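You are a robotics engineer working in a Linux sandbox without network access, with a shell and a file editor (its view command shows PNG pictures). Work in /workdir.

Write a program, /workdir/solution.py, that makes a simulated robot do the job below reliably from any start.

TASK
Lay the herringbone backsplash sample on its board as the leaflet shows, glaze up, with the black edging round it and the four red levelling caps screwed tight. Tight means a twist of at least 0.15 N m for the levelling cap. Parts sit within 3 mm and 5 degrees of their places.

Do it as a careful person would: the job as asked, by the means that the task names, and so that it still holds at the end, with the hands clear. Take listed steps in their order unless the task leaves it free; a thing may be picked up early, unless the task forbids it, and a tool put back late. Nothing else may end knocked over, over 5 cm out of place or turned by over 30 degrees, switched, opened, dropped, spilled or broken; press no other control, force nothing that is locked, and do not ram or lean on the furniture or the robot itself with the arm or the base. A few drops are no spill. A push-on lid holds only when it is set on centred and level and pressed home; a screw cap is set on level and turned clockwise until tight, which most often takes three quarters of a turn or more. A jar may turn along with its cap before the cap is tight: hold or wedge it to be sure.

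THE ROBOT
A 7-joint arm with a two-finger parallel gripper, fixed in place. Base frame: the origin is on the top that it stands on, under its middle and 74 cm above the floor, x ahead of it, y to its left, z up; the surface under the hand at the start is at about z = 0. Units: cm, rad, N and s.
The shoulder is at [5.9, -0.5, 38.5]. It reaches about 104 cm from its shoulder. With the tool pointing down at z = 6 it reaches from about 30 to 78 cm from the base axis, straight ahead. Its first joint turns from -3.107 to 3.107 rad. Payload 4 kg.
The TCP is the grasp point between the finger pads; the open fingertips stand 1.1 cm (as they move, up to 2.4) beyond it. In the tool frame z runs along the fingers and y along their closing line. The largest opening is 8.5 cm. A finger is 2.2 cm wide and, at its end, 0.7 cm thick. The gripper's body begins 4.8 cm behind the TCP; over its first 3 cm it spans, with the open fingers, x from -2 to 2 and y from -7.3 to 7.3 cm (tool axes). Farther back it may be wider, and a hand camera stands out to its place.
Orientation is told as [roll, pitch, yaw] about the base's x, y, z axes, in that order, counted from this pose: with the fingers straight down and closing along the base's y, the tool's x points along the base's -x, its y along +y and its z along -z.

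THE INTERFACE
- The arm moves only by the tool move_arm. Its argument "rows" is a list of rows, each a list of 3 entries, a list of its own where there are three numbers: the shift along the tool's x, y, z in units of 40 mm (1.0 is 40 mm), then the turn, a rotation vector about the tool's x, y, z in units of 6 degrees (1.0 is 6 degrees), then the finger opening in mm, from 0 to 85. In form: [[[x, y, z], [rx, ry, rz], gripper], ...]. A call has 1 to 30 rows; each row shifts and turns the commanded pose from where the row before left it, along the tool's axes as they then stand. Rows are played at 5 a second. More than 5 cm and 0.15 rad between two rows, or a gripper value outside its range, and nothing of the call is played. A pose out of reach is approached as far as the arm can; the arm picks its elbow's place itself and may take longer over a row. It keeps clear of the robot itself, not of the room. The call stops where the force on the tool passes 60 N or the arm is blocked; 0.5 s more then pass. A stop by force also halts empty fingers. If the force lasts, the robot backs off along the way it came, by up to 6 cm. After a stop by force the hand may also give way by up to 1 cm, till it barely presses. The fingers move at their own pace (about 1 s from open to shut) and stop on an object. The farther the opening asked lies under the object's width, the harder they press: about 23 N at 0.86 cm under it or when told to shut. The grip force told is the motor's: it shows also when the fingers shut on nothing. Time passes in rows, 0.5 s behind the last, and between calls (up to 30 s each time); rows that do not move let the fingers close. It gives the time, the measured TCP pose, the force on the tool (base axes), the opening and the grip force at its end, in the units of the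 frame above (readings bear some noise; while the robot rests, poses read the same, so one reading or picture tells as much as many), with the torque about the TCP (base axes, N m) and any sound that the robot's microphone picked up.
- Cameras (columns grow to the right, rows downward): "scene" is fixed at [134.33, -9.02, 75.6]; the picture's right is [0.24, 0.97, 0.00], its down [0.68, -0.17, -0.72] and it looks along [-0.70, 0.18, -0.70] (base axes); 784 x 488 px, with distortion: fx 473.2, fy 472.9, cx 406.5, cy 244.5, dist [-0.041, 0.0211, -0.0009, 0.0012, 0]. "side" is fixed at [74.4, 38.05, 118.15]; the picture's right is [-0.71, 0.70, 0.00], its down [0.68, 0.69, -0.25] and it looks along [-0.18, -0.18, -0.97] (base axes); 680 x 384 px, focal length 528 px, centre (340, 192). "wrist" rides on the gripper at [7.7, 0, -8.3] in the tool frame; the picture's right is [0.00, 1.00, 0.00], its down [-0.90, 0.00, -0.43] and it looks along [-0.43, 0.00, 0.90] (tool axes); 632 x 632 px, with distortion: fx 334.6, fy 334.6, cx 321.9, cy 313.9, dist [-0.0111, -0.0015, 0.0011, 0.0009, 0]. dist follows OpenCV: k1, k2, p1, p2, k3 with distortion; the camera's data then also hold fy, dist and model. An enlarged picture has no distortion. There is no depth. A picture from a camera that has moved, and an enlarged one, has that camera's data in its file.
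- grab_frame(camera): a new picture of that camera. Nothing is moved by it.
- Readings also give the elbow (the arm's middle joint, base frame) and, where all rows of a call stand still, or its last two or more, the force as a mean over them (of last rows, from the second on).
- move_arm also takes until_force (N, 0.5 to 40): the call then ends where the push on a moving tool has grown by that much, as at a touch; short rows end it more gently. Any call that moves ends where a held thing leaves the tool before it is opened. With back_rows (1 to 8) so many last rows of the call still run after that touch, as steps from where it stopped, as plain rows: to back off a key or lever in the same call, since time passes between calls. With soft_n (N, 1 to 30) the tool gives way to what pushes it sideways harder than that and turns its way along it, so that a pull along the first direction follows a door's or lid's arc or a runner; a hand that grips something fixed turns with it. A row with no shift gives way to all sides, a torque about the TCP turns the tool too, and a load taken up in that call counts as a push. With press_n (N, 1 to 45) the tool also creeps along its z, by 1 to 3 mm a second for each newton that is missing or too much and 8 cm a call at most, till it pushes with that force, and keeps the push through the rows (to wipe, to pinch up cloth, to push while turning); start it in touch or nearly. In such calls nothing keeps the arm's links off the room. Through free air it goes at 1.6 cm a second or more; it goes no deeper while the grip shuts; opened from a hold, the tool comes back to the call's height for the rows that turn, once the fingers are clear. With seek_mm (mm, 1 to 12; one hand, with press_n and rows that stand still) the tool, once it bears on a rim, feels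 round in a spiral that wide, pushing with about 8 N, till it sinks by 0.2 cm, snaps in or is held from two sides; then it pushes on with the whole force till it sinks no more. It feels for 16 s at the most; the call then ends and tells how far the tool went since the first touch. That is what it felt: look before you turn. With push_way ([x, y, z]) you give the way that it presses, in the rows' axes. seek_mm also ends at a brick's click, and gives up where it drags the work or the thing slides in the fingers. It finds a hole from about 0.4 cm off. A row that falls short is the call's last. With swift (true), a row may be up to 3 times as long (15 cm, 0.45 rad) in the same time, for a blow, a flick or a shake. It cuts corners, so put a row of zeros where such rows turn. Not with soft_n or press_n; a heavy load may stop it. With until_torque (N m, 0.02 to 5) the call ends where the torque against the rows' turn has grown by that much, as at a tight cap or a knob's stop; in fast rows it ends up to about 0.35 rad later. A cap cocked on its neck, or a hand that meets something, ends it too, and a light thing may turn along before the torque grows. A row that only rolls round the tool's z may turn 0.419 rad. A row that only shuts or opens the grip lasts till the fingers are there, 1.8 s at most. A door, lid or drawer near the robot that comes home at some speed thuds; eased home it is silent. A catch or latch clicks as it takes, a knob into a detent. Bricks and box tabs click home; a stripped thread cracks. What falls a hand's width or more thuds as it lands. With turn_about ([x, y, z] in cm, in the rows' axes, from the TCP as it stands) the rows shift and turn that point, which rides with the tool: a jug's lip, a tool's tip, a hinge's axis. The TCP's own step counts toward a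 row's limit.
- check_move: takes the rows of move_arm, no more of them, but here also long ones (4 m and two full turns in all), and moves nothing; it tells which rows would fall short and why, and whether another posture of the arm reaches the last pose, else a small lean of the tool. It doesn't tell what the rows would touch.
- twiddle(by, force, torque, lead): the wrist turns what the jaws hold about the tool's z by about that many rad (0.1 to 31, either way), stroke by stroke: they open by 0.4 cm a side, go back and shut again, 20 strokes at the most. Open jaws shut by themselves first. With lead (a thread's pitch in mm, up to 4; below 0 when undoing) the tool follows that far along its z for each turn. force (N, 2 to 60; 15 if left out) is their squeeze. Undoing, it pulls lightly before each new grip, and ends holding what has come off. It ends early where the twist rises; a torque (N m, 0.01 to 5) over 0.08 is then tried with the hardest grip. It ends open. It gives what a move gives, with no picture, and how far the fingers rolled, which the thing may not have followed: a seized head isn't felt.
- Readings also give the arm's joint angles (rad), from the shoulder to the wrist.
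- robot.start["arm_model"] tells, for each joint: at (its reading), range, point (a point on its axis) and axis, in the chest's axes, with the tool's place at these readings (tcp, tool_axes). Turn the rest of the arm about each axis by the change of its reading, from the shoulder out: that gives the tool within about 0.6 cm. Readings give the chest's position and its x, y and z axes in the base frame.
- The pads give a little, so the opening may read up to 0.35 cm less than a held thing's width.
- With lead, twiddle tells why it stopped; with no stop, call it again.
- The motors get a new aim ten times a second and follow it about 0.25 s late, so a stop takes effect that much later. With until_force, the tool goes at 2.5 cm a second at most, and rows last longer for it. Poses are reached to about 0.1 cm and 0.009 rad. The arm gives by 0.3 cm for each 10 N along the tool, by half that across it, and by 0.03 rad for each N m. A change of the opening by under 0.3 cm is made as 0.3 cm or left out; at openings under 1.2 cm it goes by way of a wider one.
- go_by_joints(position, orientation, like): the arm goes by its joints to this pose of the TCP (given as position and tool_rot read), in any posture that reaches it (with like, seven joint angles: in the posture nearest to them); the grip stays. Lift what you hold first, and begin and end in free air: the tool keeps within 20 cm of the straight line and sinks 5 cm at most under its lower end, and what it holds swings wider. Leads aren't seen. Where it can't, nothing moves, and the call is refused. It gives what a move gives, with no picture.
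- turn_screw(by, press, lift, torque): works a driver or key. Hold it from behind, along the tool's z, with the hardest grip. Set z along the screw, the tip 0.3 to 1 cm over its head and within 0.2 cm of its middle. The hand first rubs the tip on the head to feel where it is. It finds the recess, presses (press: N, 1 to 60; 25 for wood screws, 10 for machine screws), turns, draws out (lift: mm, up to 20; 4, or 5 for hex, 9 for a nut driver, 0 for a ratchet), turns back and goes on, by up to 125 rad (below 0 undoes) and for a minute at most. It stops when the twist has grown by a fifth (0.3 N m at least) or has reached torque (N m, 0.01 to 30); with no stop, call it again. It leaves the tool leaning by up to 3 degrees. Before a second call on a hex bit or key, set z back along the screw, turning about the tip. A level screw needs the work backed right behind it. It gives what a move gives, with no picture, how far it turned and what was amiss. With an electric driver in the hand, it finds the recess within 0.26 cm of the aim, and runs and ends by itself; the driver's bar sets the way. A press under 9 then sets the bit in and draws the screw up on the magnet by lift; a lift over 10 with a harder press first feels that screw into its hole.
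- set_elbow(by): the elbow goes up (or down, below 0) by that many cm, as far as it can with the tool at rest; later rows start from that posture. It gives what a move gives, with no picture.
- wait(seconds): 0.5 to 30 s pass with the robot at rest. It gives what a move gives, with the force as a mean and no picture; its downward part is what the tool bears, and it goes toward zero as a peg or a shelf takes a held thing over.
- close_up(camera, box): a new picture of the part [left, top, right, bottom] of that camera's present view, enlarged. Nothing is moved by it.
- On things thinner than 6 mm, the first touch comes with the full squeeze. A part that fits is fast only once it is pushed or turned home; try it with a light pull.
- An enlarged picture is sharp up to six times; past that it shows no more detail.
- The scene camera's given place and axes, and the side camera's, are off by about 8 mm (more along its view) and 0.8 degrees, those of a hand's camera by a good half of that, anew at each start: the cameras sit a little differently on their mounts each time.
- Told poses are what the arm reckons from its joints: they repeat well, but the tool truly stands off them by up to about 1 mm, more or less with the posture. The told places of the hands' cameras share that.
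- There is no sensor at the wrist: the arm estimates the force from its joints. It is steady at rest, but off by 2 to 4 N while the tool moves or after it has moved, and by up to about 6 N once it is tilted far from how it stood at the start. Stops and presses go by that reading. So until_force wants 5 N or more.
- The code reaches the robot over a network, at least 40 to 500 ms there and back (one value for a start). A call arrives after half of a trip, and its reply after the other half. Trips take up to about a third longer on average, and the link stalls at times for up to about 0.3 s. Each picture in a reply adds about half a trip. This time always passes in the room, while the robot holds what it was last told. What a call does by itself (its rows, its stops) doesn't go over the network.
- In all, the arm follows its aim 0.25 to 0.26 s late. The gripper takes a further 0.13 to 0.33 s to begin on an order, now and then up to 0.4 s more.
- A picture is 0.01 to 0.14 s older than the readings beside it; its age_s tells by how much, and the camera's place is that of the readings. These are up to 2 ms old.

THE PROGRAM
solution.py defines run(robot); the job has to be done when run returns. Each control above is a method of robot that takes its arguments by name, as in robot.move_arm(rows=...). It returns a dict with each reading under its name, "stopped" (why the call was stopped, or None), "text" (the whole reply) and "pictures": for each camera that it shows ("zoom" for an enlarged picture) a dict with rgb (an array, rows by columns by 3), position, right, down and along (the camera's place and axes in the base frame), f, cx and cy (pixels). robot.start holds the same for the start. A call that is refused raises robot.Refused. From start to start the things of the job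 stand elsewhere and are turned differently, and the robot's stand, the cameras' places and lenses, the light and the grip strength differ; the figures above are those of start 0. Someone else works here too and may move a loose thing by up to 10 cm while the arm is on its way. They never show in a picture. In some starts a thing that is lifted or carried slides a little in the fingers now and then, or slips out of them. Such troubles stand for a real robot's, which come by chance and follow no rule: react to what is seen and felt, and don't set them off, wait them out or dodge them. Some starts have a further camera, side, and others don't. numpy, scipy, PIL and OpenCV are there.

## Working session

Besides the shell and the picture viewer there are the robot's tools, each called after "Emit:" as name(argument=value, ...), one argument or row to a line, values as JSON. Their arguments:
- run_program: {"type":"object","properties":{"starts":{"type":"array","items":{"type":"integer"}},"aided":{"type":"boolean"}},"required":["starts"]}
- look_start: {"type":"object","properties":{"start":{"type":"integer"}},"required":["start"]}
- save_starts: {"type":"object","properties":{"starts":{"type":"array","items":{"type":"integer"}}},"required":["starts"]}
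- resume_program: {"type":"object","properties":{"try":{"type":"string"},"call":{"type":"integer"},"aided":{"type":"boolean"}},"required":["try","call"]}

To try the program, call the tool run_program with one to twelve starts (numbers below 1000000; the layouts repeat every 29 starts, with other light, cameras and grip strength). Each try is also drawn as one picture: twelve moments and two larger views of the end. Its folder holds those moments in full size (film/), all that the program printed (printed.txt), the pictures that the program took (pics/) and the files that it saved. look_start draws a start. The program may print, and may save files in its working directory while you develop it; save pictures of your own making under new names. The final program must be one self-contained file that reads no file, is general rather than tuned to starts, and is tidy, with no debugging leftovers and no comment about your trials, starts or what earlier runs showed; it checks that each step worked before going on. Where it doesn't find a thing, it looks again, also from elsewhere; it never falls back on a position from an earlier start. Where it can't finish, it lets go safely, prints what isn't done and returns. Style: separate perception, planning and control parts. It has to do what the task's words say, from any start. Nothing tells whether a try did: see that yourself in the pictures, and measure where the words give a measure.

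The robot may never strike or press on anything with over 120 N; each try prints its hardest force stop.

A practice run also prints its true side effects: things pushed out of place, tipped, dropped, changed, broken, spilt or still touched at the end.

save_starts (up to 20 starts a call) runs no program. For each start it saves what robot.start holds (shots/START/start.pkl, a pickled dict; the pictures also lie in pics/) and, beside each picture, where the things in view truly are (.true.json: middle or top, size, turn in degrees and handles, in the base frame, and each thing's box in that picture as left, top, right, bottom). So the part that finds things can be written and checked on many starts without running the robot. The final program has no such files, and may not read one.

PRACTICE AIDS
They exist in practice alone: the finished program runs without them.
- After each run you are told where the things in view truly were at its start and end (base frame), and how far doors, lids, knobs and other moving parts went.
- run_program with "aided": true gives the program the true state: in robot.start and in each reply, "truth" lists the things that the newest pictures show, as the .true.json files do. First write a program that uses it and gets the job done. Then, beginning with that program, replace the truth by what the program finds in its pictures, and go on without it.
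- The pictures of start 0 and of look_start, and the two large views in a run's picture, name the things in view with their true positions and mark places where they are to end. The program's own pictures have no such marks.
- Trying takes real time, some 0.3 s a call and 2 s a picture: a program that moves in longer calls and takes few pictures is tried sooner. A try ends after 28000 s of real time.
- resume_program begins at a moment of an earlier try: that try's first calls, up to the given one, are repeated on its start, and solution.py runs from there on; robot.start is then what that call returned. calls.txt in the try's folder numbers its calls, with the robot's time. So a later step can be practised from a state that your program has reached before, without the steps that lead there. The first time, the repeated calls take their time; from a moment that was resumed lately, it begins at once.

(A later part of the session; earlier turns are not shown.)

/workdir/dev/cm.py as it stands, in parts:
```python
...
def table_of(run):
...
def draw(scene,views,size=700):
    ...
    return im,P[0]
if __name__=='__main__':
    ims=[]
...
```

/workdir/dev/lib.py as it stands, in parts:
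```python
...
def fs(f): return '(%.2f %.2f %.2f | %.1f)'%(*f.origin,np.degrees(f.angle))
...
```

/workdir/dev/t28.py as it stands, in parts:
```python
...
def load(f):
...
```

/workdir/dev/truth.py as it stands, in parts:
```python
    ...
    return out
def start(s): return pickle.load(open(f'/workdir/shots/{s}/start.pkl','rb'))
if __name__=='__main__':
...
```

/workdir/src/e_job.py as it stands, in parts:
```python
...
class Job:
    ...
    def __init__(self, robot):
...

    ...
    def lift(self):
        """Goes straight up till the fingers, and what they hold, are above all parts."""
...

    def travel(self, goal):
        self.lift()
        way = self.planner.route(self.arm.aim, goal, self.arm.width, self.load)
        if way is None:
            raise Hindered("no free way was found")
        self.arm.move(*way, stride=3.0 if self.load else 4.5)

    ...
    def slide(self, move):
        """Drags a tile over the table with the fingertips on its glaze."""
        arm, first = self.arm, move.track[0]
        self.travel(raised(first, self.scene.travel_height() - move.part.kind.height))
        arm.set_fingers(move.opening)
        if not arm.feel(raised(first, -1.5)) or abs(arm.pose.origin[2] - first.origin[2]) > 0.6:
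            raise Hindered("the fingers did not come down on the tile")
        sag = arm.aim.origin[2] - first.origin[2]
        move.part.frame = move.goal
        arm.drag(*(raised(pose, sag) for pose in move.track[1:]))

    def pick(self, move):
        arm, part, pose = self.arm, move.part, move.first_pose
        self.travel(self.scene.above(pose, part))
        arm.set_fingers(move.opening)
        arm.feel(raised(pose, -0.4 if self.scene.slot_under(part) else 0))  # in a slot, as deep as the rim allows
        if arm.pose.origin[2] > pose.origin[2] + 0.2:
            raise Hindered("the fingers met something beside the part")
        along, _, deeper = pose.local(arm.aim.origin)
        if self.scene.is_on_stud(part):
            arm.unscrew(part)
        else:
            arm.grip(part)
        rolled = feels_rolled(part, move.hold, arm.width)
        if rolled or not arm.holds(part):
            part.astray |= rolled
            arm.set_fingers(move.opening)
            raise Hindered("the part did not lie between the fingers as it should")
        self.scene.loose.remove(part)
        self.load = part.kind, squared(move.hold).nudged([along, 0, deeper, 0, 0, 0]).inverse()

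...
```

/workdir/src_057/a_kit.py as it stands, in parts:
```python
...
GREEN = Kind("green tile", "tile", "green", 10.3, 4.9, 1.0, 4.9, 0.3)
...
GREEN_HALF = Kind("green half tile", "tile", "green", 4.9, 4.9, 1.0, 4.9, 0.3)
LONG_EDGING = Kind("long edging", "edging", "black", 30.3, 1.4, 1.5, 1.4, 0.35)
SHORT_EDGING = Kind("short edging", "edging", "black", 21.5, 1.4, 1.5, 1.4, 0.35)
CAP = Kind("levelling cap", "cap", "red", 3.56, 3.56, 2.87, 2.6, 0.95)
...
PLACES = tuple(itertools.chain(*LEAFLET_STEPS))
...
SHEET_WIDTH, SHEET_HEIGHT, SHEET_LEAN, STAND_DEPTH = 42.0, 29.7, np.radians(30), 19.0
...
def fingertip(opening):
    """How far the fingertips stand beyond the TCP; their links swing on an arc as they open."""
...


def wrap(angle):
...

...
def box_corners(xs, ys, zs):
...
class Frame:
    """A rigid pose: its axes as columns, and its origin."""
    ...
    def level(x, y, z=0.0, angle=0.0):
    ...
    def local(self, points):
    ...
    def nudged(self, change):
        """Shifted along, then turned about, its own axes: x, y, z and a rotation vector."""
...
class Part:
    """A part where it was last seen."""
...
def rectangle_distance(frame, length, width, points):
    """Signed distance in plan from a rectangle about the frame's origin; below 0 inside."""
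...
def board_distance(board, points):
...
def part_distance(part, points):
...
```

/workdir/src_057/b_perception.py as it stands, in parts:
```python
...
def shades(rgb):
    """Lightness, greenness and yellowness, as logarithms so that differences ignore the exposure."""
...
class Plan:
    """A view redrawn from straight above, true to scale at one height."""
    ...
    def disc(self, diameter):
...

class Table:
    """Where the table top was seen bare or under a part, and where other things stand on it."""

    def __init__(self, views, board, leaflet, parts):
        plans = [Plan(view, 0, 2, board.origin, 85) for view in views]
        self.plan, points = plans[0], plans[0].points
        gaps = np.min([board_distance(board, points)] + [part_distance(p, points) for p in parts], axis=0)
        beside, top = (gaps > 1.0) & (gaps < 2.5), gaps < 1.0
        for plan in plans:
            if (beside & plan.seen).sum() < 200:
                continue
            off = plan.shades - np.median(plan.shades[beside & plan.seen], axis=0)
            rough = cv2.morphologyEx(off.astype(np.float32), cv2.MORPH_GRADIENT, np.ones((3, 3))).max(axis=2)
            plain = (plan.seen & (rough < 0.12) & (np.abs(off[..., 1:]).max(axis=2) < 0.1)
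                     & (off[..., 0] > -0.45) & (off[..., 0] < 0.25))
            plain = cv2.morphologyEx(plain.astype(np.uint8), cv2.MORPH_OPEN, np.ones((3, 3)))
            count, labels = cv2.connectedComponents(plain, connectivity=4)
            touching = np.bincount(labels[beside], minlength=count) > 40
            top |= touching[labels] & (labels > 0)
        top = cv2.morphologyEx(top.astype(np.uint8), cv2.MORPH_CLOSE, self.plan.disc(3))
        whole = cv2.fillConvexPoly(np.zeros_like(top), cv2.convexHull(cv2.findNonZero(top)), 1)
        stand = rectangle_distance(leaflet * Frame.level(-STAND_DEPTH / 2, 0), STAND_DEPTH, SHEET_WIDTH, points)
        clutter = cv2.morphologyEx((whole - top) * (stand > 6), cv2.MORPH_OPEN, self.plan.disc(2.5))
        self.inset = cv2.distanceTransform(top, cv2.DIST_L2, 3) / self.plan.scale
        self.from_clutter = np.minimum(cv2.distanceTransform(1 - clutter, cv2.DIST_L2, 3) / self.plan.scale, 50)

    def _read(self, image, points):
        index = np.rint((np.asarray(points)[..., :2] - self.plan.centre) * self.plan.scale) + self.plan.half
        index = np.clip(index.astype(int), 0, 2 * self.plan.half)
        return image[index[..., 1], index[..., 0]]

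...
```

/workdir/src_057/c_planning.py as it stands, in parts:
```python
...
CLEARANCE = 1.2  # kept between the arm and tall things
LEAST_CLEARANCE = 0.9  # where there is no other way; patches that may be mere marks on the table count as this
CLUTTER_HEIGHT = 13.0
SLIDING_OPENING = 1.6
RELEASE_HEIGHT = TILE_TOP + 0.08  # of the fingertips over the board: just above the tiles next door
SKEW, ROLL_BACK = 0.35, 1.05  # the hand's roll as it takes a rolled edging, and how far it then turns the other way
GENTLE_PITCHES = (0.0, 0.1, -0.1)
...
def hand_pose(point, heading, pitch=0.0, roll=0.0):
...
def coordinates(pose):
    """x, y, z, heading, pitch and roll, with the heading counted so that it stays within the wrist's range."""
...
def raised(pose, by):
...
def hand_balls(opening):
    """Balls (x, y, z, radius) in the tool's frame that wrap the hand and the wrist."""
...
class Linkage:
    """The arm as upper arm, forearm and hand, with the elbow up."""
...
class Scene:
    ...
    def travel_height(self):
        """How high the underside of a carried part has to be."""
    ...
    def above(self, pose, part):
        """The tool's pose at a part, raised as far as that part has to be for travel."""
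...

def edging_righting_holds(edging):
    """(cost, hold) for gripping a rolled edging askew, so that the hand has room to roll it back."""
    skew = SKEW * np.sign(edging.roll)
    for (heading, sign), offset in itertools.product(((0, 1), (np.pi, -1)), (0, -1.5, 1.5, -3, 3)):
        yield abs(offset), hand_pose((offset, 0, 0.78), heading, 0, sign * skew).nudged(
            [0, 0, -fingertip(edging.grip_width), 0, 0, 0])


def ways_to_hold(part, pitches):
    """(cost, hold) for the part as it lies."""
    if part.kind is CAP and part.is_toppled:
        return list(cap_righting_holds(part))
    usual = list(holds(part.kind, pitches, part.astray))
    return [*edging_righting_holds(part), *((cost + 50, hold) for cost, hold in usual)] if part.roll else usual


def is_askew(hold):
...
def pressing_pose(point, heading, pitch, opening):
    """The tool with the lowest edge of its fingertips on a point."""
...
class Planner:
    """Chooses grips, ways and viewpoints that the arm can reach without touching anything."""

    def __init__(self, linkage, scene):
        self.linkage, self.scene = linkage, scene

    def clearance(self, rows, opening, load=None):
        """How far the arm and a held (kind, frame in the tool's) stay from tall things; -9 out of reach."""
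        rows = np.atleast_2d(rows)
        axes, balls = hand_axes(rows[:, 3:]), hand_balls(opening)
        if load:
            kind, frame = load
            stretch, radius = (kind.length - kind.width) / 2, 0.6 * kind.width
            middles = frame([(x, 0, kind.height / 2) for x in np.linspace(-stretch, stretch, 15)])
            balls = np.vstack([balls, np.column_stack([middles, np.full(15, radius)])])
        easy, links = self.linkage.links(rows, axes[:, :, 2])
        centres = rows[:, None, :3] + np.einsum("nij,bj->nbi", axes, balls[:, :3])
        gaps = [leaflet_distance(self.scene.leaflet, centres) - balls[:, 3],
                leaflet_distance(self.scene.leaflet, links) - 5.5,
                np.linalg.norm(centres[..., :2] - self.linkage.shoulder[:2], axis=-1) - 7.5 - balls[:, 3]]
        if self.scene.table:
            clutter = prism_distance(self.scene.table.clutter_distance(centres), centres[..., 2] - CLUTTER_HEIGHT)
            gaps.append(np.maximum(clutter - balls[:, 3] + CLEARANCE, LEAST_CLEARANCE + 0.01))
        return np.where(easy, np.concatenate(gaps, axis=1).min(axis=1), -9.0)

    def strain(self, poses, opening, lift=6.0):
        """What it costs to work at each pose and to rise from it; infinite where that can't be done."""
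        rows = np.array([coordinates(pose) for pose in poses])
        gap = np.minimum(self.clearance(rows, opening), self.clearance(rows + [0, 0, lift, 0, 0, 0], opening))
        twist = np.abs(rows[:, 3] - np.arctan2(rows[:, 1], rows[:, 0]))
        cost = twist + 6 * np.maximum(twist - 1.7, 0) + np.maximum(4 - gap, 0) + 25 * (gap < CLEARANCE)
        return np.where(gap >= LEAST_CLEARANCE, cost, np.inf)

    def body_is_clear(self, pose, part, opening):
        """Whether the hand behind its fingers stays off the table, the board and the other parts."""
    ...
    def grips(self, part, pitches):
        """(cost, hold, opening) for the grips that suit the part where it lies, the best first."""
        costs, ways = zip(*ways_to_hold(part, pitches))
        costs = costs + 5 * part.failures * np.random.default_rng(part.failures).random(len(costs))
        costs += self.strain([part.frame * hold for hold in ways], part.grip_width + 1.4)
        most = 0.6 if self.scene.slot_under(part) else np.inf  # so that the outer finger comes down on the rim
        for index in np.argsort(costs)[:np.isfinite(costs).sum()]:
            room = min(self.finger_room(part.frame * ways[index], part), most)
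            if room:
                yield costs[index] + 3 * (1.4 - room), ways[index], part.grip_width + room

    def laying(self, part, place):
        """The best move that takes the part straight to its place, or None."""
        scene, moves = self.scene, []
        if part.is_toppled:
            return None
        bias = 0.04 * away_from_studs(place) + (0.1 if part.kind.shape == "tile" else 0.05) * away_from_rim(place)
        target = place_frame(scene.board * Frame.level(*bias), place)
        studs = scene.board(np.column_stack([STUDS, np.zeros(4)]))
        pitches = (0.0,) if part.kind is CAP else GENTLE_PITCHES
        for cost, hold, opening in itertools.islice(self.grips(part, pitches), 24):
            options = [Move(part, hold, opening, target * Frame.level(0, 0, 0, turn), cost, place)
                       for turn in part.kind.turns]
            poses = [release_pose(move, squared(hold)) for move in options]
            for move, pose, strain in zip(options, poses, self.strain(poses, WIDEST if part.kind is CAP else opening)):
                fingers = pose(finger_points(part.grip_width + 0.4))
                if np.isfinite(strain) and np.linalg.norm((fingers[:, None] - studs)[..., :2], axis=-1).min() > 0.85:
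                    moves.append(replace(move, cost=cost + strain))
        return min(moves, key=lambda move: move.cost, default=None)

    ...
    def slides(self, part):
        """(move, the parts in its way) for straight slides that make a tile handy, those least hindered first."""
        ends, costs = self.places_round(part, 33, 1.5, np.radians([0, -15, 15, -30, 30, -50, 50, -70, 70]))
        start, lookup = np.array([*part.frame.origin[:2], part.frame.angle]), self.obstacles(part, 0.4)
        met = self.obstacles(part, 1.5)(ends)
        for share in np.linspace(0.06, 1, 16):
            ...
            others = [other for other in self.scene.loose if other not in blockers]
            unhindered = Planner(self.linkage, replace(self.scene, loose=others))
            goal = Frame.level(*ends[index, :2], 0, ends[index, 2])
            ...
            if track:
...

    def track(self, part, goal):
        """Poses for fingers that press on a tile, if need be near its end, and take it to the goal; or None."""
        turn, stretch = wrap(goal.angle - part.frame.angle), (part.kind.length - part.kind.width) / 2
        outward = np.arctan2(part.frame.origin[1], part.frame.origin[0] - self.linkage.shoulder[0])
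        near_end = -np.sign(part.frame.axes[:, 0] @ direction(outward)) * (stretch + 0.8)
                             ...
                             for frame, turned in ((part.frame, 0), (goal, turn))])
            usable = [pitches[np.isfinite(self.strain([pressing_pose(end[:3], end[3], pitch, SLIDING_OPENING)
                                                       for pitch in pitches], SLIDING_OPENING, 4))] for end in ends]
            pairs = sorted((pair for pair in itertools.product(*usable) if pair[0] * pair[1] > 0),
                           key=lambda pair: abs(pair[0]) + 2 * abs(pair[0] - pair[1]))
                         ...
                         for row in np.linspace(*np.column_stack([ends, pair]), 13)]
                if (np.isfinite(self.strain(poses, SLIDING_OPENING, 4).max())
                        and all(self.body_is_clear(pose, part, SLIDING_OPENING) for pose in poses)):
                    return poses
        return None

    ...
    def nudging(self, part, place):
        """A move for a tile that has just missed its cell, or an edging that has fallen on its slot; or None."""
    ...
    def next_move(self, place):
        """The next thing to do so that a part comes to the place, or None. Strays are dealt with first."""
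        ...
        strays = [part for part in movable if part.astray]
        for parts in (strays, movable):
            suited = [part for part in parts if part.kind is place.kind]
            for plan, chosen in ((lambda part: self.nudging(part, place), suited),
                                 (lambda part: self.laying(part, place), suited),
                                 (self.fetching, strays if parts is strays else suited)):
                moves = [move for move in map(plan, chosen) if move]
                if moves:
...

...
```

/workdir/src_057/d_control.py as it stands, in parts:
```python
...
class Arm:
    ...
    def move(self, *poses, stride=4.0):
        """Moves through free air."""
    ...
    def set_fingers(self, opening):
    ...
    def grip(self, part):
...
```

```bash
cd /workdir && rm -rf src_059 && cp -r src src_059 && python3 - <<'EOF'
import re
def sub(path, old, new, count=1):
    s=open(path).read(); assert s.count(old)==count,(path,old,s.count(old)); open(path,'w').write(s.replace(old,new))
P='src/c_planning.py'; B='src/b_perception.py'; J='src/e_job.py'
sub(P,'''LEAST_CLEARANCE = 0.9  # where there is no other way; patches that may be mere marks on the table count as this
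CLUTTER_HEIGHT = 13.0
''','''LEAST_CLEARANCE = 0.9  # where there is no other way
GRIP_CLEARANCES = (1.17, 1.13, 1.08, LEAST_CLEARANCE)  # asked for in turn at the spot where a part is taken
CLUTTER_HEIGHT = 13.0
CLUTTER_WEIGHT = 0.05  # clearance lost for each cm too near to a patch on the table, which may be a mere shadow
''')
sub(P,'''            gaps.append(np.maximum(clutter - balls[:, 3] + CLEARANCE, LEAST_CLEARANCE + 0.01))
''','''            spare = clutter - balls[:, 3] - 1.0
            gaps.append(CLEARANCE + np.maximum(spare, CLUTTER_WEIGHT * spare))
''')
sub(P,'''    def __init__(self, linkage, scene):
        self.linkage, self.scene = linkage, scene

    def clearance''','''    def __init__(self, linkage, scene, grip_clearance=LEAST_CLEARANCE):
        self.linkage, self.scene, self.grip_clearance = linkage, scene, grip_clearance

    def clearance''')
sub(P,'''    def strain(self, poses, opening, lift=6.0):''','''    def strain(self, poses, opening, lift=6.0, least=LEAST_CLEARANCE):''')
sub(P,'''        return np.where(gap >= LEAST_CLEARANCE, cost, np.inf)''','''        return np.where(gap >= least, cost, np.inf)''')
sub(P,'''for hold in ways], part.grip_width + 1.4)
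''','''for hold in ways], part.grip_width + 1.4, least=self.grip_clearance)
''')
sub(P,'''            unhindered = Planner(self.linkage, replace(self.scene, loose=others))''','''            unhindered = Planner(self.linkage, replace(self.scene, loose=others), self.grip_clearance)''')
sub(P,'''        turn, stretch = wrap(goal.angle - part.frame.angle), (part.kind.length - part.kind.width) / 2
        outward''','''        def are_free(poses):
            return np.isfinite(self.strain(poses, SLIDING_OPENING, 4, self.grip_clearance))

        turn, stretch = wrap(goal.angle - part.frame.angle), (part.kind.length - part.kind.width) / 2
        outward''')
sub(P,'''            usable = [pitches[np.isfinite(self.strain([pressing_pose(end[:3], end[3], pitch, SLIDING_OPENING)
                                                       for pitch in pitches], SLIDING_OPENING, 4))] for end in ends]
''','''            usable = [pitches[are_free([pressing_pose(end[:3], end[3], pitch, SLIDING_OPENING) for pitch in pitches])]
                      for end in ends]
''')
sub(P,'''                if (np.isfinite(self.strain(poses, SLIDING_OPENING, 4).max())
                        and all(self.body_is_clear(pose, part, SLIDING_OPENING) for pose in poses)):
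''','''                if are_free(poses).all() and all(self.body_is_clear(pose, part, SLIDING_OPENING) for pose in poses):
''')
sub(P,'''def edging_righting_holds(edging):
    """(cost, hold) for gripping a rolled edging askew, so that the hand has room to roll it back."""
    skew = SKEW * np.sign(edging.roll)
    for (heading, sign), offset in itertools.product(((0, 1), (np.pi, -1)), (0, -1.5, 1.5, -3, 3)):
        yield abs(offset), hand_pose((offset, 0, 0.78), heading, 0, sign * skew).nudged(
            [0, 0, -fingertip(edging.grip_width), 0, 0, 0])
''','''def skew_holds(edging, sides):
    """(cost, hold) for gripping an edging askew: to have room to roll it back, or to lean off a thing beside it."""
    offsets = (0, -1.5, 1.5, -3, 3, -0.3 * edging.kind.length, 0.3 * edging.kind.length)
    for side, (heading, sign), offset in itertools.product(sides, ((0, 1), (np.pi, -1)), offsets):
        yield abs(offset), hand_pose((offset, 0, 0.78), heading, 0, sign * side * SKEW).nudged(
            [0, 0, -fingertip(edging.grip_width), 0, 0, 0])
''')
sub(P,'''    return [*edging_righting_holds(part), *((cost + 50, hold) for cost, hold in usual)] if part.roll else usual
''','''    if part.roll:
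        return [*skew_holds(part, [np.sign(part.roll)]), *((cost + 50, hold) for cost, hold in usual)]
    if part.kind.shape == "edging" and not part.astray:
        return usual + [(cost + 70, hold) for cost, hold in skew_holds(part, (-1, 1))]
    return usual
''')
sub(P,'''        for cost, hold, opening in itertools.islice(self.grips(part, pitches), 24):
''','''        square_grips = (grip for grip in self.grips(part, pitches) if not is_askew(grip[1]))
        for cost, hold, opening in itertools.islice(square_grips, 24):
''')
sub(P,'''        for parts in (strays, movable):
            suited = [part for part in parts if part.kind is place.kind]
            for plan, chosen in ((lambda part: self.nudging(part, place), suited),
                                 (lambda part: self.laying(part, place), suited),
                                 (self.fetching, strays if parts is strays else suited)):
''','''        for parts, clearance in itertools.product((strays, movable), GRIP_CLEARANCES):
            planner = Planner(self.linkage, self.scene, clearance)
            suited = [part for part in parts if part.kind is place.kind]
            for plan, chosen in ((lambda part: planner.nudging(part, place), suited),
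                                 (lambda part: planner.laying(part, place), suited),
                                 (planner.fetching, strays if parts is strays else suited)):
''')
sub(B,'''        stand = rectangle_distance(leaflet * Frame.level(-STAND_DEPTH / 2, 0)''','''        whole = cv2.erode(whole, self.plan.disc(6))  # what lies at the table's edge makes it seem wider
        stand = rectangle_distance(leaflet * Frame.level(-STAND_DEPTH / 2, 0)''')
sub(J,'''        self.travel(raised(first, self.scene.travel_height() - move.part.kind.height))
        arm.set_fingers(move.opening)
''','''        self.travel(raised(first, self.scene.travel_height() - move.part.kind.height), move.opening)
''')
sub(J,'''        self.travel(self.scene.above(pose, part))
        arm.set_fingers(move.opening)
''','''        self.travel(self.scene.above(pose, part), move.opening)
''')
sub(J,'''    def travel(self, goal):
        self.lift()
''','''    def travel(self, goal, opening=None):
        self.lift()
        if opening is not None:
            self.arm.set_fingers(opening)
''')
EOF
cd dev && cat > t60.py <<'EOF'
from cm import *
import pickle
def linkage(run):
    s=int(run[-4:])%29
    return Linkage(pickle.load(open(glob.glob(f'/workdir/shots/{s}/start.pkl')[0],'rb')))
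def describe(m):
    if not m: return 'None'
    c=coordinates(m.first_pose)
    return '%s %s p%.2f r%.2f off%.1f c%.0f'%('SLIDE' if m.track else 'LAY' if m.place else 'SHIFT',m.part.kind.name,c[4],c[5],np.hypot(*m.hold.origin[:2]),m.cost)
if __name__=='__main__':
  for run in sys.argv[1:]:
    sc,views,V=table_of(run); L=linkage(run); out=[]
    for p in sc.loose:
        place=[q for q in PLACES if q.kind is p.kind][0]
        alone=replace(sc,loose=[p])
        lv=[Planner(L,alone,c).laying(p,place) is not None for c in GRIP_CLEARANCES]
        if lv[-1] and not lv[0]:
            t=time.time(); m=Planner(L,alone).next_move(place)
            out.append('  %s %s lay at level %d -> %s (%.1fs)'%(p.kind.name,fs(p.frame),lv.index(True),describe(m),time.time()-t))
    print(run,*out,sep='\n',flush=True)
EOF
ls ../shots | head -40 | tr '\n' ' '; nproc; ls -d ../runs/05[78]_* ../runs/060_* | xargs -n1 basename | xargs -P 4 -n 4 python3 t60.py
```

```text
0 1 10 11 12 13 14 15 16 17 18 19 2 20 21 22 23 24 25 26 27 28 3 4 5 6 7 8 9 2
058_start3041
  levelling cap (21.14 34.43 0.00 | -0.0) lay at level 2 -> SHIFT levelling cap p-0.40 r0.00 off0.5 c72 (0.1s)
  levelling cap (25.93 67.89 -0.00 | 0.0) lay at level 3 -> SHIFT levelling cap p-0.40 r0.00 off0.5 c73 (0.1s)
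057_start3026
  levelling cap (16.75 32.91 -0.00 | 0.0) lay at level 2 -> SHIFT levelling cap p-0.40 r-0.00 off0.5 c73 (0.1s)
057_start3033
057_start3037
  green half tile (25.54 35.43 -0.00 | 46.1) lay at level 1 -> SLIDE green half tile p-0.40 r0.00 off0.1 c23 (0.4s)
  green half tile (14.24 30.45 -0.00 | 110.8) lay at level 3 -> SLIDE green half tile p-0.40 r-0.00 off0.1 c24 (0.4s)
058_start3042
057_start3034
057_start3038
057_start3028
057_start3035
058_start3043
057_start3031
  short edging (14.41 56.73 -0.00 | 37.9) lay at level 1 -> SHIFT short edging p-0.00 r0.35 off1.7 c128 (0.4s)
058_start3039
  levelling cap (15.11 31.12 -0.00 | 0.0) lay at level 3 -> SHIFT levelling cap p-0.25 r-0.00 off0.3 c94 (0.2s)
  levelling cap (11.48 37.32 0.00 | -0.0) lay at level 2 -> SHIFT levelling cap p-0.40 r-0.00 off0.5 c72 (0.2s)
057_start3036
  levelling cap (21.81 51.72 -0.00 | 0.0) lay at level 3 -> SHIFT levelling cap p-0.40 r-0.00 off0.5 c74 (0.2s)
  levelling cap (22.28 43.59 -0.00 | 0.0) lay at level 1 -> SHIFT levelling cap p-0.25 r0.00 off0.3 c65 (0.2s)
058_start3044
  short edging (17.16 34.70 0.00 | 27.8) lay at level 2 -> SHIFT short edging p-0.00 r-0.35 off6.5 c134 (0.4s)
057_start3032
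  levelling cap (14.76 25.90 -0.00 | 0.0) lay at level 3 -> SHIFT levelling cap p-0.40 r-0.00 off0.5 c72 (0.2s)
058_start3040
  levelling cap (12.64 28.91 -0.00 | 0.0) lay at level 3 -> LAY levelling cap p-0.00 r0.00 off0.0 c30 (0.1s)
  levelling cap (10.01 36.19 -0.00 | 0.0) lay at level 2 -> SHIFT levelling cap p-0.40 r0.00 off0.5 c72 (0.2s)
058_start3045
060_start3059
060_start3063
  short edging (27.41 48.54 -0.00 | 37.3) lay at level 2 -> SHIFT short edging p0.00 r0.35 off6.5 c133 (0.3s)
060_start3067
058_start3046
060_start3060
  short edging (14.45 56.60 -0.00 | 37.9) lay at level 1 -> SHIFT short edging p-0.00 r0.35 off1.7 c129 (0.3s)
060_start3064
058_start3047
060_start3068
060_start3061
  levelling cap (14.69 25.70 -0.00 | 0.0) lay at level 3 -> SHIFT levelling cap p-0.40 r-0.00 off0.5 c72 (0.2s)
060_start3065
  levelling cap (22.02 51.63 -0.00 | 0.0) lay at level 3 -> SHIFT levelling cap p-0.40 r0.00 off0.5 c99 (0.2s)
058_start3048
060_start3069
  green tile (49.80 -12.16 -0.00 | 48.2) lay at level 3 -> SLIDE green tile p-0.25 r0.00 off0.5 c22 (0.6s)
060_start3062
060_start3066
  green half tile (14.21 30.50 -0.00 | 110.7) lay at level 3 -> SLIDE green half tile p-0.40 r0.00 off0.1 c24 (0.3s)
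060_start3070
  levelling cap (45.58 54.75 -0.00 | 0.0) lay at level 1 -> SHIFT levelling cap p-0.25 r-0.00 off0.3 c71 (0.1s)
  levelling cap (41.52 61.08 -0.00 | 0.0) lay at level 3 -> SHIFT levelling cap p0.70 r-0.00 off0.8 c86 (0.1s)
```

```bash
cd /workdir/dev && python3 - <<'EOF'
from cm import *
ims=[]
for run in ('058_start3041','057_start3031','058_start3044','060_start3063','060_start3070','057_start3026'):
    sc,views,V=table_of(run); im,P=draw(sc,views)
    c=np.rint((np.array([25,40])-P.centre)*4+P.half).astype(int)
    im=cv2.copyMakeBorder(im,200,200,200,200,0)[c[1]+200-190:c[1]+200+170,c[0]+200-170:c[0]+200+170]
    im=cv2.resize(im,None,fx=1.3,fy=1.3); cv2.putText(im,run[-4:],(5,22),0,0.7,(0,255,255),2); ims.append(im)
cv2.imwrite('o.png',np.vstack([np.hstack(ims[:3]),np.hstack(ims[3:])]))
EOF
```

```text
(no output)
```

View /workdir/dev/o.png

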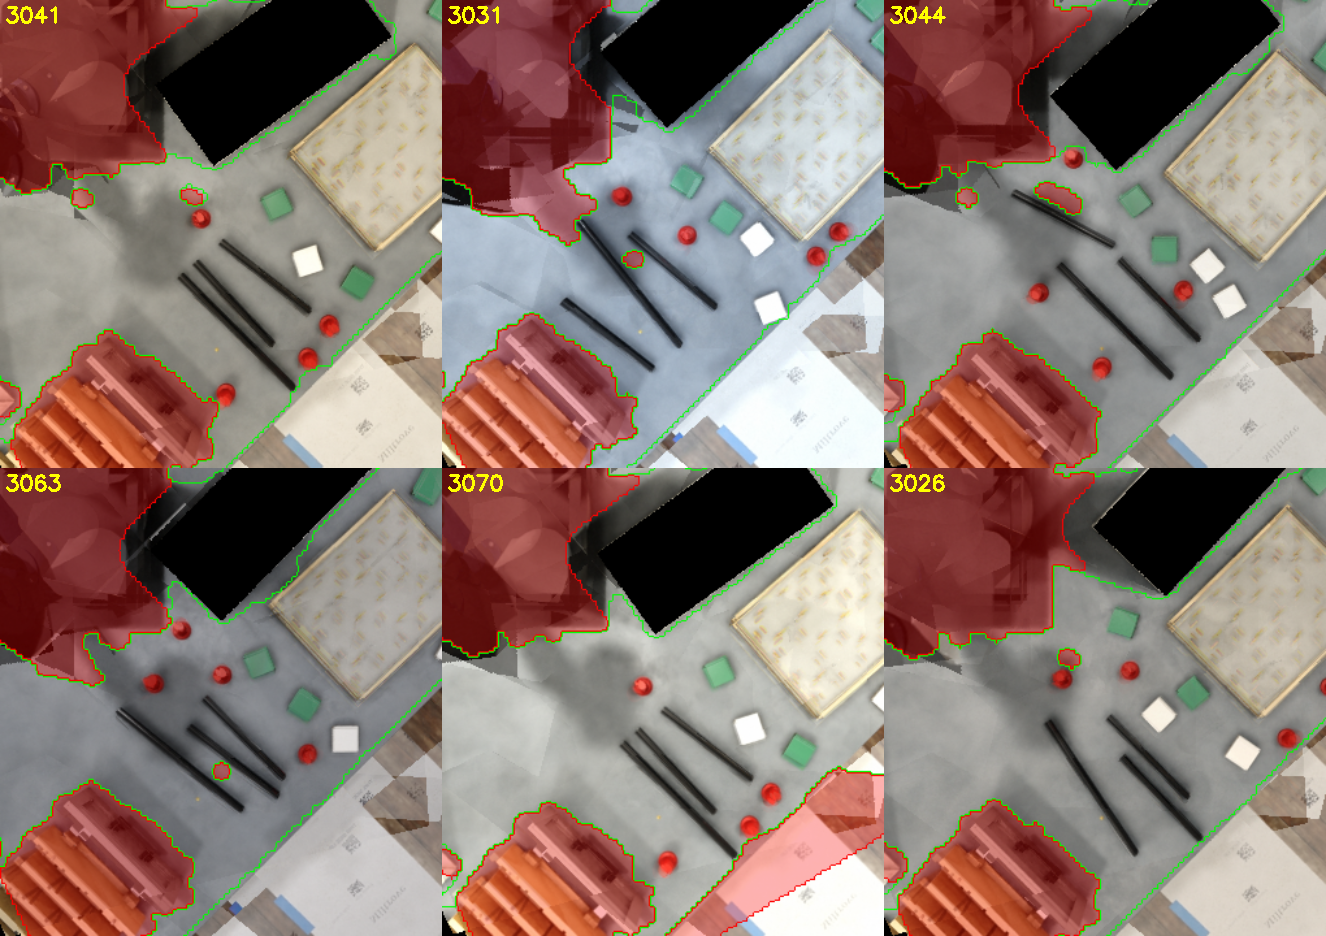

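```bash
cd /workdir && python3 - <<'EOF'
s=open('src/b_perception.py').read()
a=s.index('class Table:'); b=s.index('    def _read(self, image, points):')
new='''def bare_table(plan, beside):
    """The plain areas of a plan that adjoin the parts and have the shade of what lies beside these."""
    if (beside & plan.seen).sum() < 200:
        return np.zeros_like(beside)
    off = plan.shades - np.median(plan.shades[beside & plan.seen], axis=0)
    rough = cv2.morphologyEx(off.astype(np.float32), cv2.MORPH_GRADIENT, np.ones((3, 3))).max(axis=2)
    plain = (plan.seen & (rough < 0.12) & (np.abs(off[..., 1:]).max(axis=2) < 0.1)
             & (off[..., 0] > -0.45) & (off[..., 0] < 0.25))
    plain = cv2.morphologyEx(plain.astype(np.uint8), cv2.MORPH_OPEN, np.ones((3, 3)))
    count, labels = cv2.connectedComponents(plain, connectivity=4)
    touching = np.bincount(labels[beside], minlength=count) > 40
    return touching[labels] & (labels > 0)


class Table:
    """Where the table top was seen bare or under a part, and where tall things may stand on it."""
    LOW = 5.0  # a spot counts as free of tall things if the table shows through the air this high above it
    OWN_RADIUS = 27.0  # round the robot's middle, for its foot and the shadow of that

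    def __init__(self, views, board, leaflet, parts):
        plans = [Plan(view, 0, 2, board.origin, 85) for view in views]
        self.plan, points = plans[0], plans[0].points
        gaps = np.min([board_distance(board, points)] + [part_distance(p, points) for p in parts], axis=0)
        under, beside = gaps < 1.0, (gaps > 1.0) & (gaps < 2.5)
        bare = [bare_table(plan, beside) for plan in plans]
        sure = (under | (np.sum(bare, axis=0) > 1)).astype(np.uint8)
        whole = cv2.fillConvexPoly(np.zeros_like(sure), cv2.convexHull(cv2.findNonZero(sure)), 1)
        top = cv2.morphologyEx(whole * np.any([under, *bare], axis=0), cv2.MORPH_CLOSE, self.plan.disc(3))
        clutter = cv2.erode(whole, self.plan.disc(6)) * (1 - top)
        for view, plan, shown in zip(views, plans, bare):
            eye = view.camera.origin
            behind = eye + (points - eye) * eye[2] / (eye[2] - self.LOW)
            clutter *= ~self._read(shown | (under & plan.seen), behind)
        stand = rectangle_distance(leaflet * Frame.level(-STAND_DEPTH / 2, 0), STAND_DEPTH, SHEET_WIDTH, points)
        clutter *= (stand > 6) & (np.linalg.norm(points, axis=-1) > self.OWN_RADIUS)
        clutter = cv2.morphologyEx(clutter, cv2.MORPH_OPEN, self.plan.disc(2.5))
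        self.inset = cv2.distanceTransform(top, cv2.DIST_L2, 3) / self.plan.scale
        self.from_clutter = np.minimum(cv2.distanceTransform(1 - clutter, cv2.DIST_L2, 3) / self.plan.scale, 50)

'''
open('src/b_perception.py','w').write(s[:a]+new+s[b:])
EOF
cd dev; cat > cm2.py <<'EOF'
from cm import *
ims=[]
for run in sys.argv[1:]:
    sc,views,V=table_of(run); im,P=draw(sc,views)
    im=cv2.resize(im,(460,460),interpolation=cv2.INTER_AREA); cv2.putText(im,run[-4:],(5,22),0,0.7,(0,255,255),2); ims.append(im)
while len(ims)%3: ims.append(ims[0]*0)
cv2.imwrite('o.png',np.vstack([np.hstack(ims[i:i+3]) for i in range(0,len(ims),3)]))
EOF
python3 cm2.py 058_start3041 057_start3031 058_start3044 060_start3063 060_start3070 060_start3062 058_start3047 058_start3042 060_start3065;  ls -d ../runs/05[78]_* ../runs/060_* | xargs -n1 basename | xargs -P 2 -n 8 python3 t60.py | grep -B1 "^ " | grep -v "^--"
```

```text
057_start3037
  green half tile (14.24 30.45 -0.00 | 110.8) lay at level 3 -> SLIDE green half tile p-0.40 r-0.00 off0.1 c24 (0.2s)
057_start3031
  short edging (14.41 56.73 -0.00 | 37.9) lay at level 1 -> SHIFT short edging p-0.00 r0.35 off0.8 c127 (0.2s)
058_start3039
  levelling cap (15.11 31.12 -0.00 | 0.0) lay at level 3 -> SHIFT levelling cap p-0.10 r0.00 off0.1 c89 (0.1s)
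  levelling cap (11.48 37.32 0.00 | -0.0) lay at level 2 -> SHIFT levelling cap p-0.25 r-0.00 off0.3 c65 (0.1s)
058_start3040
  levelling cap (12.64 28.91 -0.00 | 0.0) lay at level 3 -> SHIFT levelling cap p-0.40 r-0.00 off0.5 c100 (0.1s)
  levelling cap (10.01 36.19 -0.00 | 0.0) lay at level 1 -> SHIFT levelling cap p-0.10 r0.00 off0.1 c59 (0.1s)
058_start3041
  levelling cap (21.14 34.43 0.00 | -0.0) lay at level 2 -> SHIFT levelling cap p-0.40 r0.00 off0.5 c71 (0.1s)
  levelling cap (25.93 67.89 -0.00 | 0.0) lay at level 2 -> SHIFT levelling cap p-0.40 r0.00 off0.5 c72 (0.1s)
057_start3036
  levelling cap (21.81 51.72 -0.00 | 0.0) lay at level 3 -> SHIFT levelling cap p-0.40 r-0.00 off0.5 c74 (0.1s)
  levelling cap (22.28 43.59 -0.00 | 0.0) lay at level 1 -> SHIFT levelling cap p-0.25 r0.00 off0.3 c65 (0.1s)
060_start3065
  levelling cap (22.02 51.63 -0.00 | 0.0) lay at level 3 -> SHIFT levelling cap p-0.40 r0.00 off0.5 c99 (0.1s)
060_start3066
  green half tile (14.21 30.50 -0.00 | 110.7) lay at level 3 -> SLIDE green half tile p-0.40 r0.00 off0.1 c24 (0.2s)
060_start3060
  short edging (14.45 56.60 -0.00 | 37.9) lay at level 1 -> SHIFT short edging p-0.00 r0.35 off0.8 c128 (0.2s)
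060_start3069
  green tile (49.80 -12.16 -0.00 | 48.2) lay at level 3 -> SLIDE green tile p-0.25 r0.00 off0.5 c22 (0.2s)
```

View /workdir/dev/o.png

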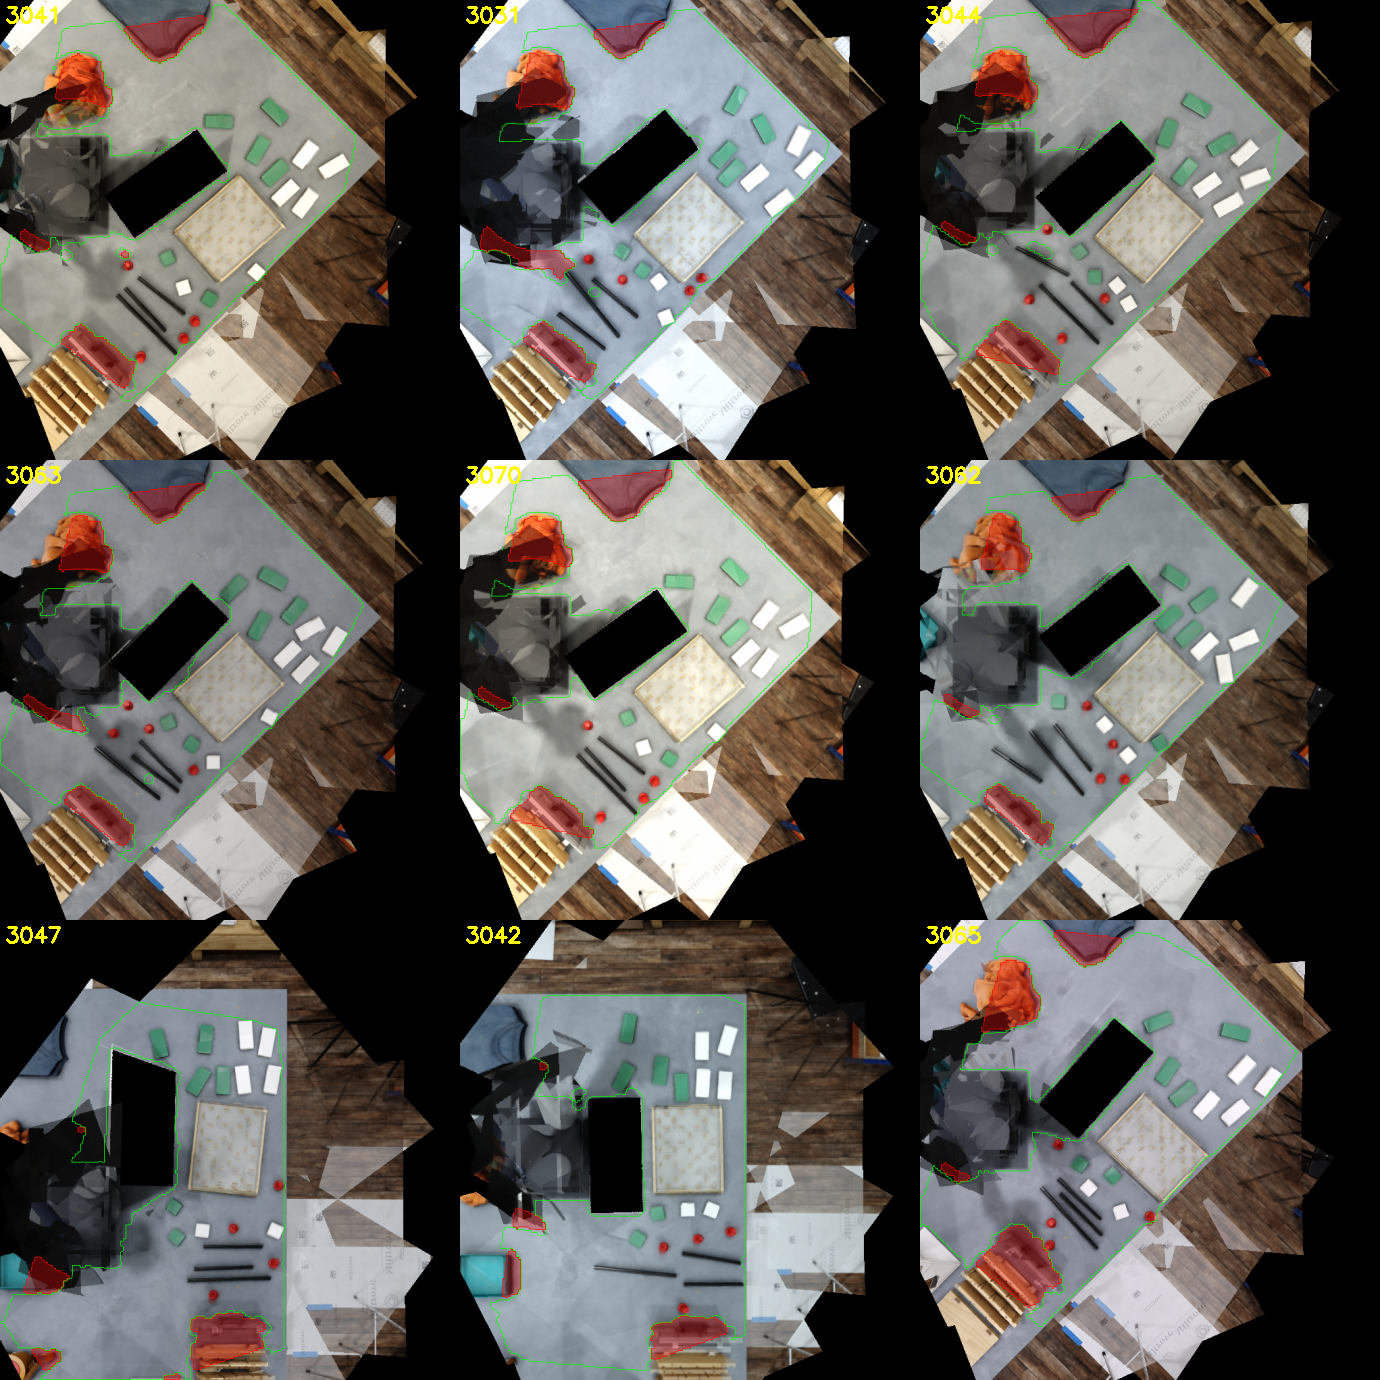

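```bash
cd /workdir && python3 - <<'EOF'
def sub(path, old, new, count=1):
    s=open(path).read(); assert s.count(old)==count,(path,old,s.count(old)); open(path,'w').write(s.replace(old,new))
B='src/b_perception.py'
sub(B,'''        sure = (under | (np.sum(bare, axis=0) > 1)).astype(np.uint8)
        whole = cv2.fillConvexPoly(np.zeros_like(sure), cv2.convexHull(cv2.findNonZero(sure)), 1)
        top = cv2.morphologyEx(whole * np.any([under, *bare], axis=0), cv2.MORPH_CLOSE, self.plan.disc(3))
        clutter = cv2.erode(whole, self.plan.disc(6)) * (1 - top)
''','''        votes = np.sum(bare, axis=0) + 2 * under
        top = cv2.morphologyEx((votes > 0).astype(np.uint8), cv2.MORPH_CLOSE, self.plan.disc(3))
        clutter = cv2.erode(convex_area(top), self.plan.disc(6)) * (1 - top)
''')
sub(B,'''        clutter = cv2.morphologyEx(clutter, cv2.MORPH_OPEN, self.plan.disc(2.5))
        self.inset = cv2.distanceTransform(top, cv2.DIST_L2, 3) / self.plan.scale
''','''        clutter = cv2.morphologyEx(clutter, cv2.MORPH_OPEN, self.plan.disc(4.5))
        self.inset = cv2.distanceTransform(top * convex_area(votes > 1), cv2.DIST_L2, 3) / self.plan.scale
''')
sub(B,'''class Table:
''','''def convex_area(mask):
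    mask = mask.astype(np.uint8)
    return cv2.fillConvexPoly(np.zeros_like(mask), cv2.convexHull(cv2.findNonZero(mask)), 1)


class Table:
''')
EOF
cd dev; ls -d ../runs/05[78]_* ../runs/060_* | xargs -n1 basename | xargs -P 2 -n 8 python3 t60.py | grep -B1 "^ " | grep -v "^--" | tr '\n' ' ' | sed 's/ 0[56][0-9]_start/\n/g'; echo
cat > t61.py <<'EOF'
from t60 import *
run='060_start3062'; sc,views,V=table_of(run); L=linkage(run)
a,b=np.array([-0.2,53.5,0]),np.array([17.7,71.3,0]); ang=np.arctan2(*(b-a)[1::-1]); D=Frame.level(*((a+b)/2)[:2],0,ang)  # face at y=0, body at y>0
def true_gap(pts):
    x,y,z=np.moveaxis(D.local(pts),-1,0)
    body=np.linalg.norm(np.maximum(np.stack([np.abs(x)-12.7,np.abs(y-10)-10,z-9.2],-1),0),axis=-1)
    handle=np.linalg.norm(np.stack([np.maximum(np.abs(x)-5,0),np.minimum(y+2.0,0),z-4.7],-1),axis=-1)-0.5
    return np.minimum(body,handle)
def hand_gap(poses,o):
    B=hand_balls(o); return min((true_gap(raised(p,h)(B[:,:3]))-B[:,3]).min() for p in poses for h in (0,2,4,6))
rng=np.random.default_rng(int(sys.argv[1]) if len(sys.argv)>1 else 0)
cases=[Part(SHORT_EDGING,Frame.level(7.37,53.84,0,np.radians(33.5)))]
for kind in (SHORT_EDGING,LONG_EDGING,CAP,GREEN_HALF,GREEN):
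    n=0
    while n<7:
        p=Part(kind,D*Frame.level(rng.uniform(-16,10),-rng.uniform(3,10),0,rng.normal()*0.25 if kind.shape=='edging' else rng.uniform(0,3.14)))
        g=true_gap(p.frame(box_corners(np.linspace(-.5,.5,9)*kind.length,np.linspace(-.5,.5,5)*kind.width,(4.7,)))).min()
        if 1.5<g<5: cases.append(p); n+=1
for p in cases:
    place=[q for q in PLACES if q.kind is p.kind][0]; alone=replace(sc,loose=[p]); t=time.time()
    m=Planner(L,alone).next_move(place); t=time.time()-t
    old=Planner(L,alone).laying(p,place)
    print('%-55s gap %.1f | direct: %.1f | %.1fs'%(describe(m),hand_gap(m.track or [m.first_pose],m.opening) if m else 0,hand_gap([old.first_pose],old.opening) if old else 0,t),flush=True)
EOF
python3 t61.py
```

```text
057_start3037   green half tile (14.24 30.45 -0.00 | 110.8) lay at level 3 -> SLIDE green half tile p-0.40 r0.00 off0.1 c24 (0.2s)
3031   short edging (14.41 56.73 -0.00 | 37.9) lay at level 1 -> SHIFT short edging p-0.00 r0.35 off0.8 c127 (0.2s)
3039   levelling cap (15.11 31.12 -0.00 | 0.0) lay at level 2 -> SHIFT levelling cap p-0.40 r-0.00 off0.5 c98 (0.1s)
3040   levelling cap (12.64 28.91 -0.00 | 0.0) lay at level 3 -> SHIFT levelling cap p-0.40 r-0.00 off0.5 c100 (0.1s)
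3041   levelling cap (25.93 67.89 -0.00 | 0.0) lay at level 1 -> SHIFT levelling cap p-0.25 r0.00 off0.3 c67 (0.1s)
3036   levelling cap (21.81 51.72 -0.00 | 0.0) lay at level 3 -> SHIFT levelling cap p-0.40 r-0.00 off0.5 c74 (0.1s)
3065   levelling cap (22.02 51.63 -0.00 | 0.0) lay at level 3 -> SHIFT levelling cap p-0.40 r0.00 off0.5 c74 (0.1s)
3066   green half tile (14.21 30.50 -0.00 | 110.7) lay at level 3 -> SLIDE green half tile p-0.40 r0.00 off0.1 c24 (0.2s)
3060   short edging (14.45 56.60 -0.00 | 37.9) lay at level 1 -> SHIFT short edging p-0.00 r0.35 off0.8 c128 (0.2s)
3069   green tile (49.80 -12.16 -0.00 | 48.2) lay at level 3 -> SLIDE green tile p-0.25 r0.00 off0.5 c22 (0.2s)
3070   levelling cap (45.58 54.75 -0.00 | 0.0) lay at level 1 -> SHIFT levelling cap p-0.25 r-0.00 off0.3 c71 (0.1s)   levelling cap (41.52 61.08 -0.00 | 0.0) lay at level 3 -> SHIFT levelling cap p0.70 r-0.00 off0.8 c86 (0.2s) 
SHIFT short edging p-0.00 r0.35 off0.8 c154             gap 0.9 | direct: -1.4 | 0.2s
LAY short edging p-0.00 r0.00 off0.0 c2                 gap 3.2 | direct: 3.2 | 0.0s
SHIFT short edging p-0.00 r0.35 off0.8 c128             gap 3.2 | direct: 1.2 | 0.2s
SHIFT short edging p-0.00 r0.35 off0.8 c127             gap 2.5 | direct: -0.6 | 0.2s
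LAY short edging p-0.00 r0.00 off1.0 c5                 gap 1.5 | direct: 1.5 | 0.0s
SHIFT short edging p-0.00 r0.35 off6.5 c162             gap 2.3 | direct: -1.1 | 0.2s
SHIFT short edging p-0.00 r0.35 off0.8 c128             gap 4.6 | direct: 1.2 | 0.1s
SHIFT short edging p-0.00 r0.35 off6.5 c162             gap 2.6 | direct: -1.1 | 0.2s
SHIFT long edging p-0.00 r0.35 off9.1 c137              gap 2.8 | direct: -0.2 | 0.1s
LAY long edging p-0.00 r0.08 off1.0 c10                 gap 3.0 | direct: 3.0 | 0.0s
SHIFT long edging p-0.00 r0.35 off9.1 c139              gap 2.9 | direct: -1.4 | 0.1s
LAY long edging p-0.00 r0.00 off0.0 c3                  gap 2.5 | direct: 2.5 | 0.0s
LAY long edging p-0.00 r0.00 off0.0 c4                  gap 2.6 | direct: 2.6 | 0.0s
SHIFT long edging p-0.00 r0.35 off9.1 c165              gap 2.3 | direct: -1.5 | 0.2s
LAY long edging p-0.00 r0.00 off0.0 c3                  gap 3.1 | direct: 3.1 | 0.0s
SHIFT levelling cap p-0.25 r0.00 off0.3 c67             gap 2.5 | direct: 0.9 | 0.1s
SHIFT levelling cap p-0.40 r0.00 off0.5 c79             gap 2.3 | direct: -0.3 | 0.1s
SHIFT levelling cap p-0.40 r0.00 off0.5 c75             gap 2.2 | direct: -0.2 | 0.2s
SHIFT levelling cap p-0.10 r0.00 off0.1 c62             gap 3.8 | direct: 1.8 | 0.1s
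LAY levelling cap p-0.00 r0.00 off0.0 c4                gap 3.2 | direct: 3.2 | 0.0s
SHIFT levelling cap p-0.40 r-0.00 off0.5 c75            gap 2.3 | direct: -0.3 | 0.1s
SHIFT levelling cap p-0.25 r0.00 off0.3 c72             gap 2.6 | direct: -0.3 | 0.1s
LAY green half tile p-0.10 r0.00 off0.1 c11             gap 2.5 | direct: 2.5 | 0.0s
LAY green half tile p-0.00 r0.00 off0.0 c5              gap 2.7 | direct: 2.7 | 0.0s
LAY green half tile p-0.00 r0.00 off0.7 c6              gap 3.3 | direct: 3.3 | 0.0s
LAY green half tile p-0.00 r0.00 off0.0 c6              gap 4.4 | direct: 4.4 | 0.0s
LAY green half tile p-0.00 r0.00 off0.0 c7              gap 2.1 | direct: 2.1 | 0.0s
SLIDE green half tile p0.40 r-0.00 off0.1 c23           gap 3.8 | direct: -0.1 | 0.2s
LAY green half tile p-0.10 r0.00 off0.8 c9              gap 2.9 | direct: 2.9 | 0.0s
LAY green tile p-0.00 r0.00 off2.1 c6                   gap 5.4 | direct: 5.4 | 0.0s
LAY green tile p0.10 r0.00 off2.2 c36                   gap 2.8 | direct: 2.0 | 0.0s
SLIDE green tile p0.55 r0.00 off0.3 c25                 gap 2.4 | direct: -0.9 | 0.2s
LAY green tile p-0.00 r0.00 off2.1 c8                   gap 2.4 | direct: 2.4 | 0.0s
LAY green tile p0.10 r0.00 off2.2 c36                   gap 2.1 | direct: 1.9 | 0.0s
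SLIDE green tile p0.40 r0.00 off0.1 c23                 gap 4.5 | direct: 1.4 | 0.2s
LAY green tile p-0.00 r0.00 off2.1 c6                   gap 3.5 | direct: 3.5 | 0.0s
```

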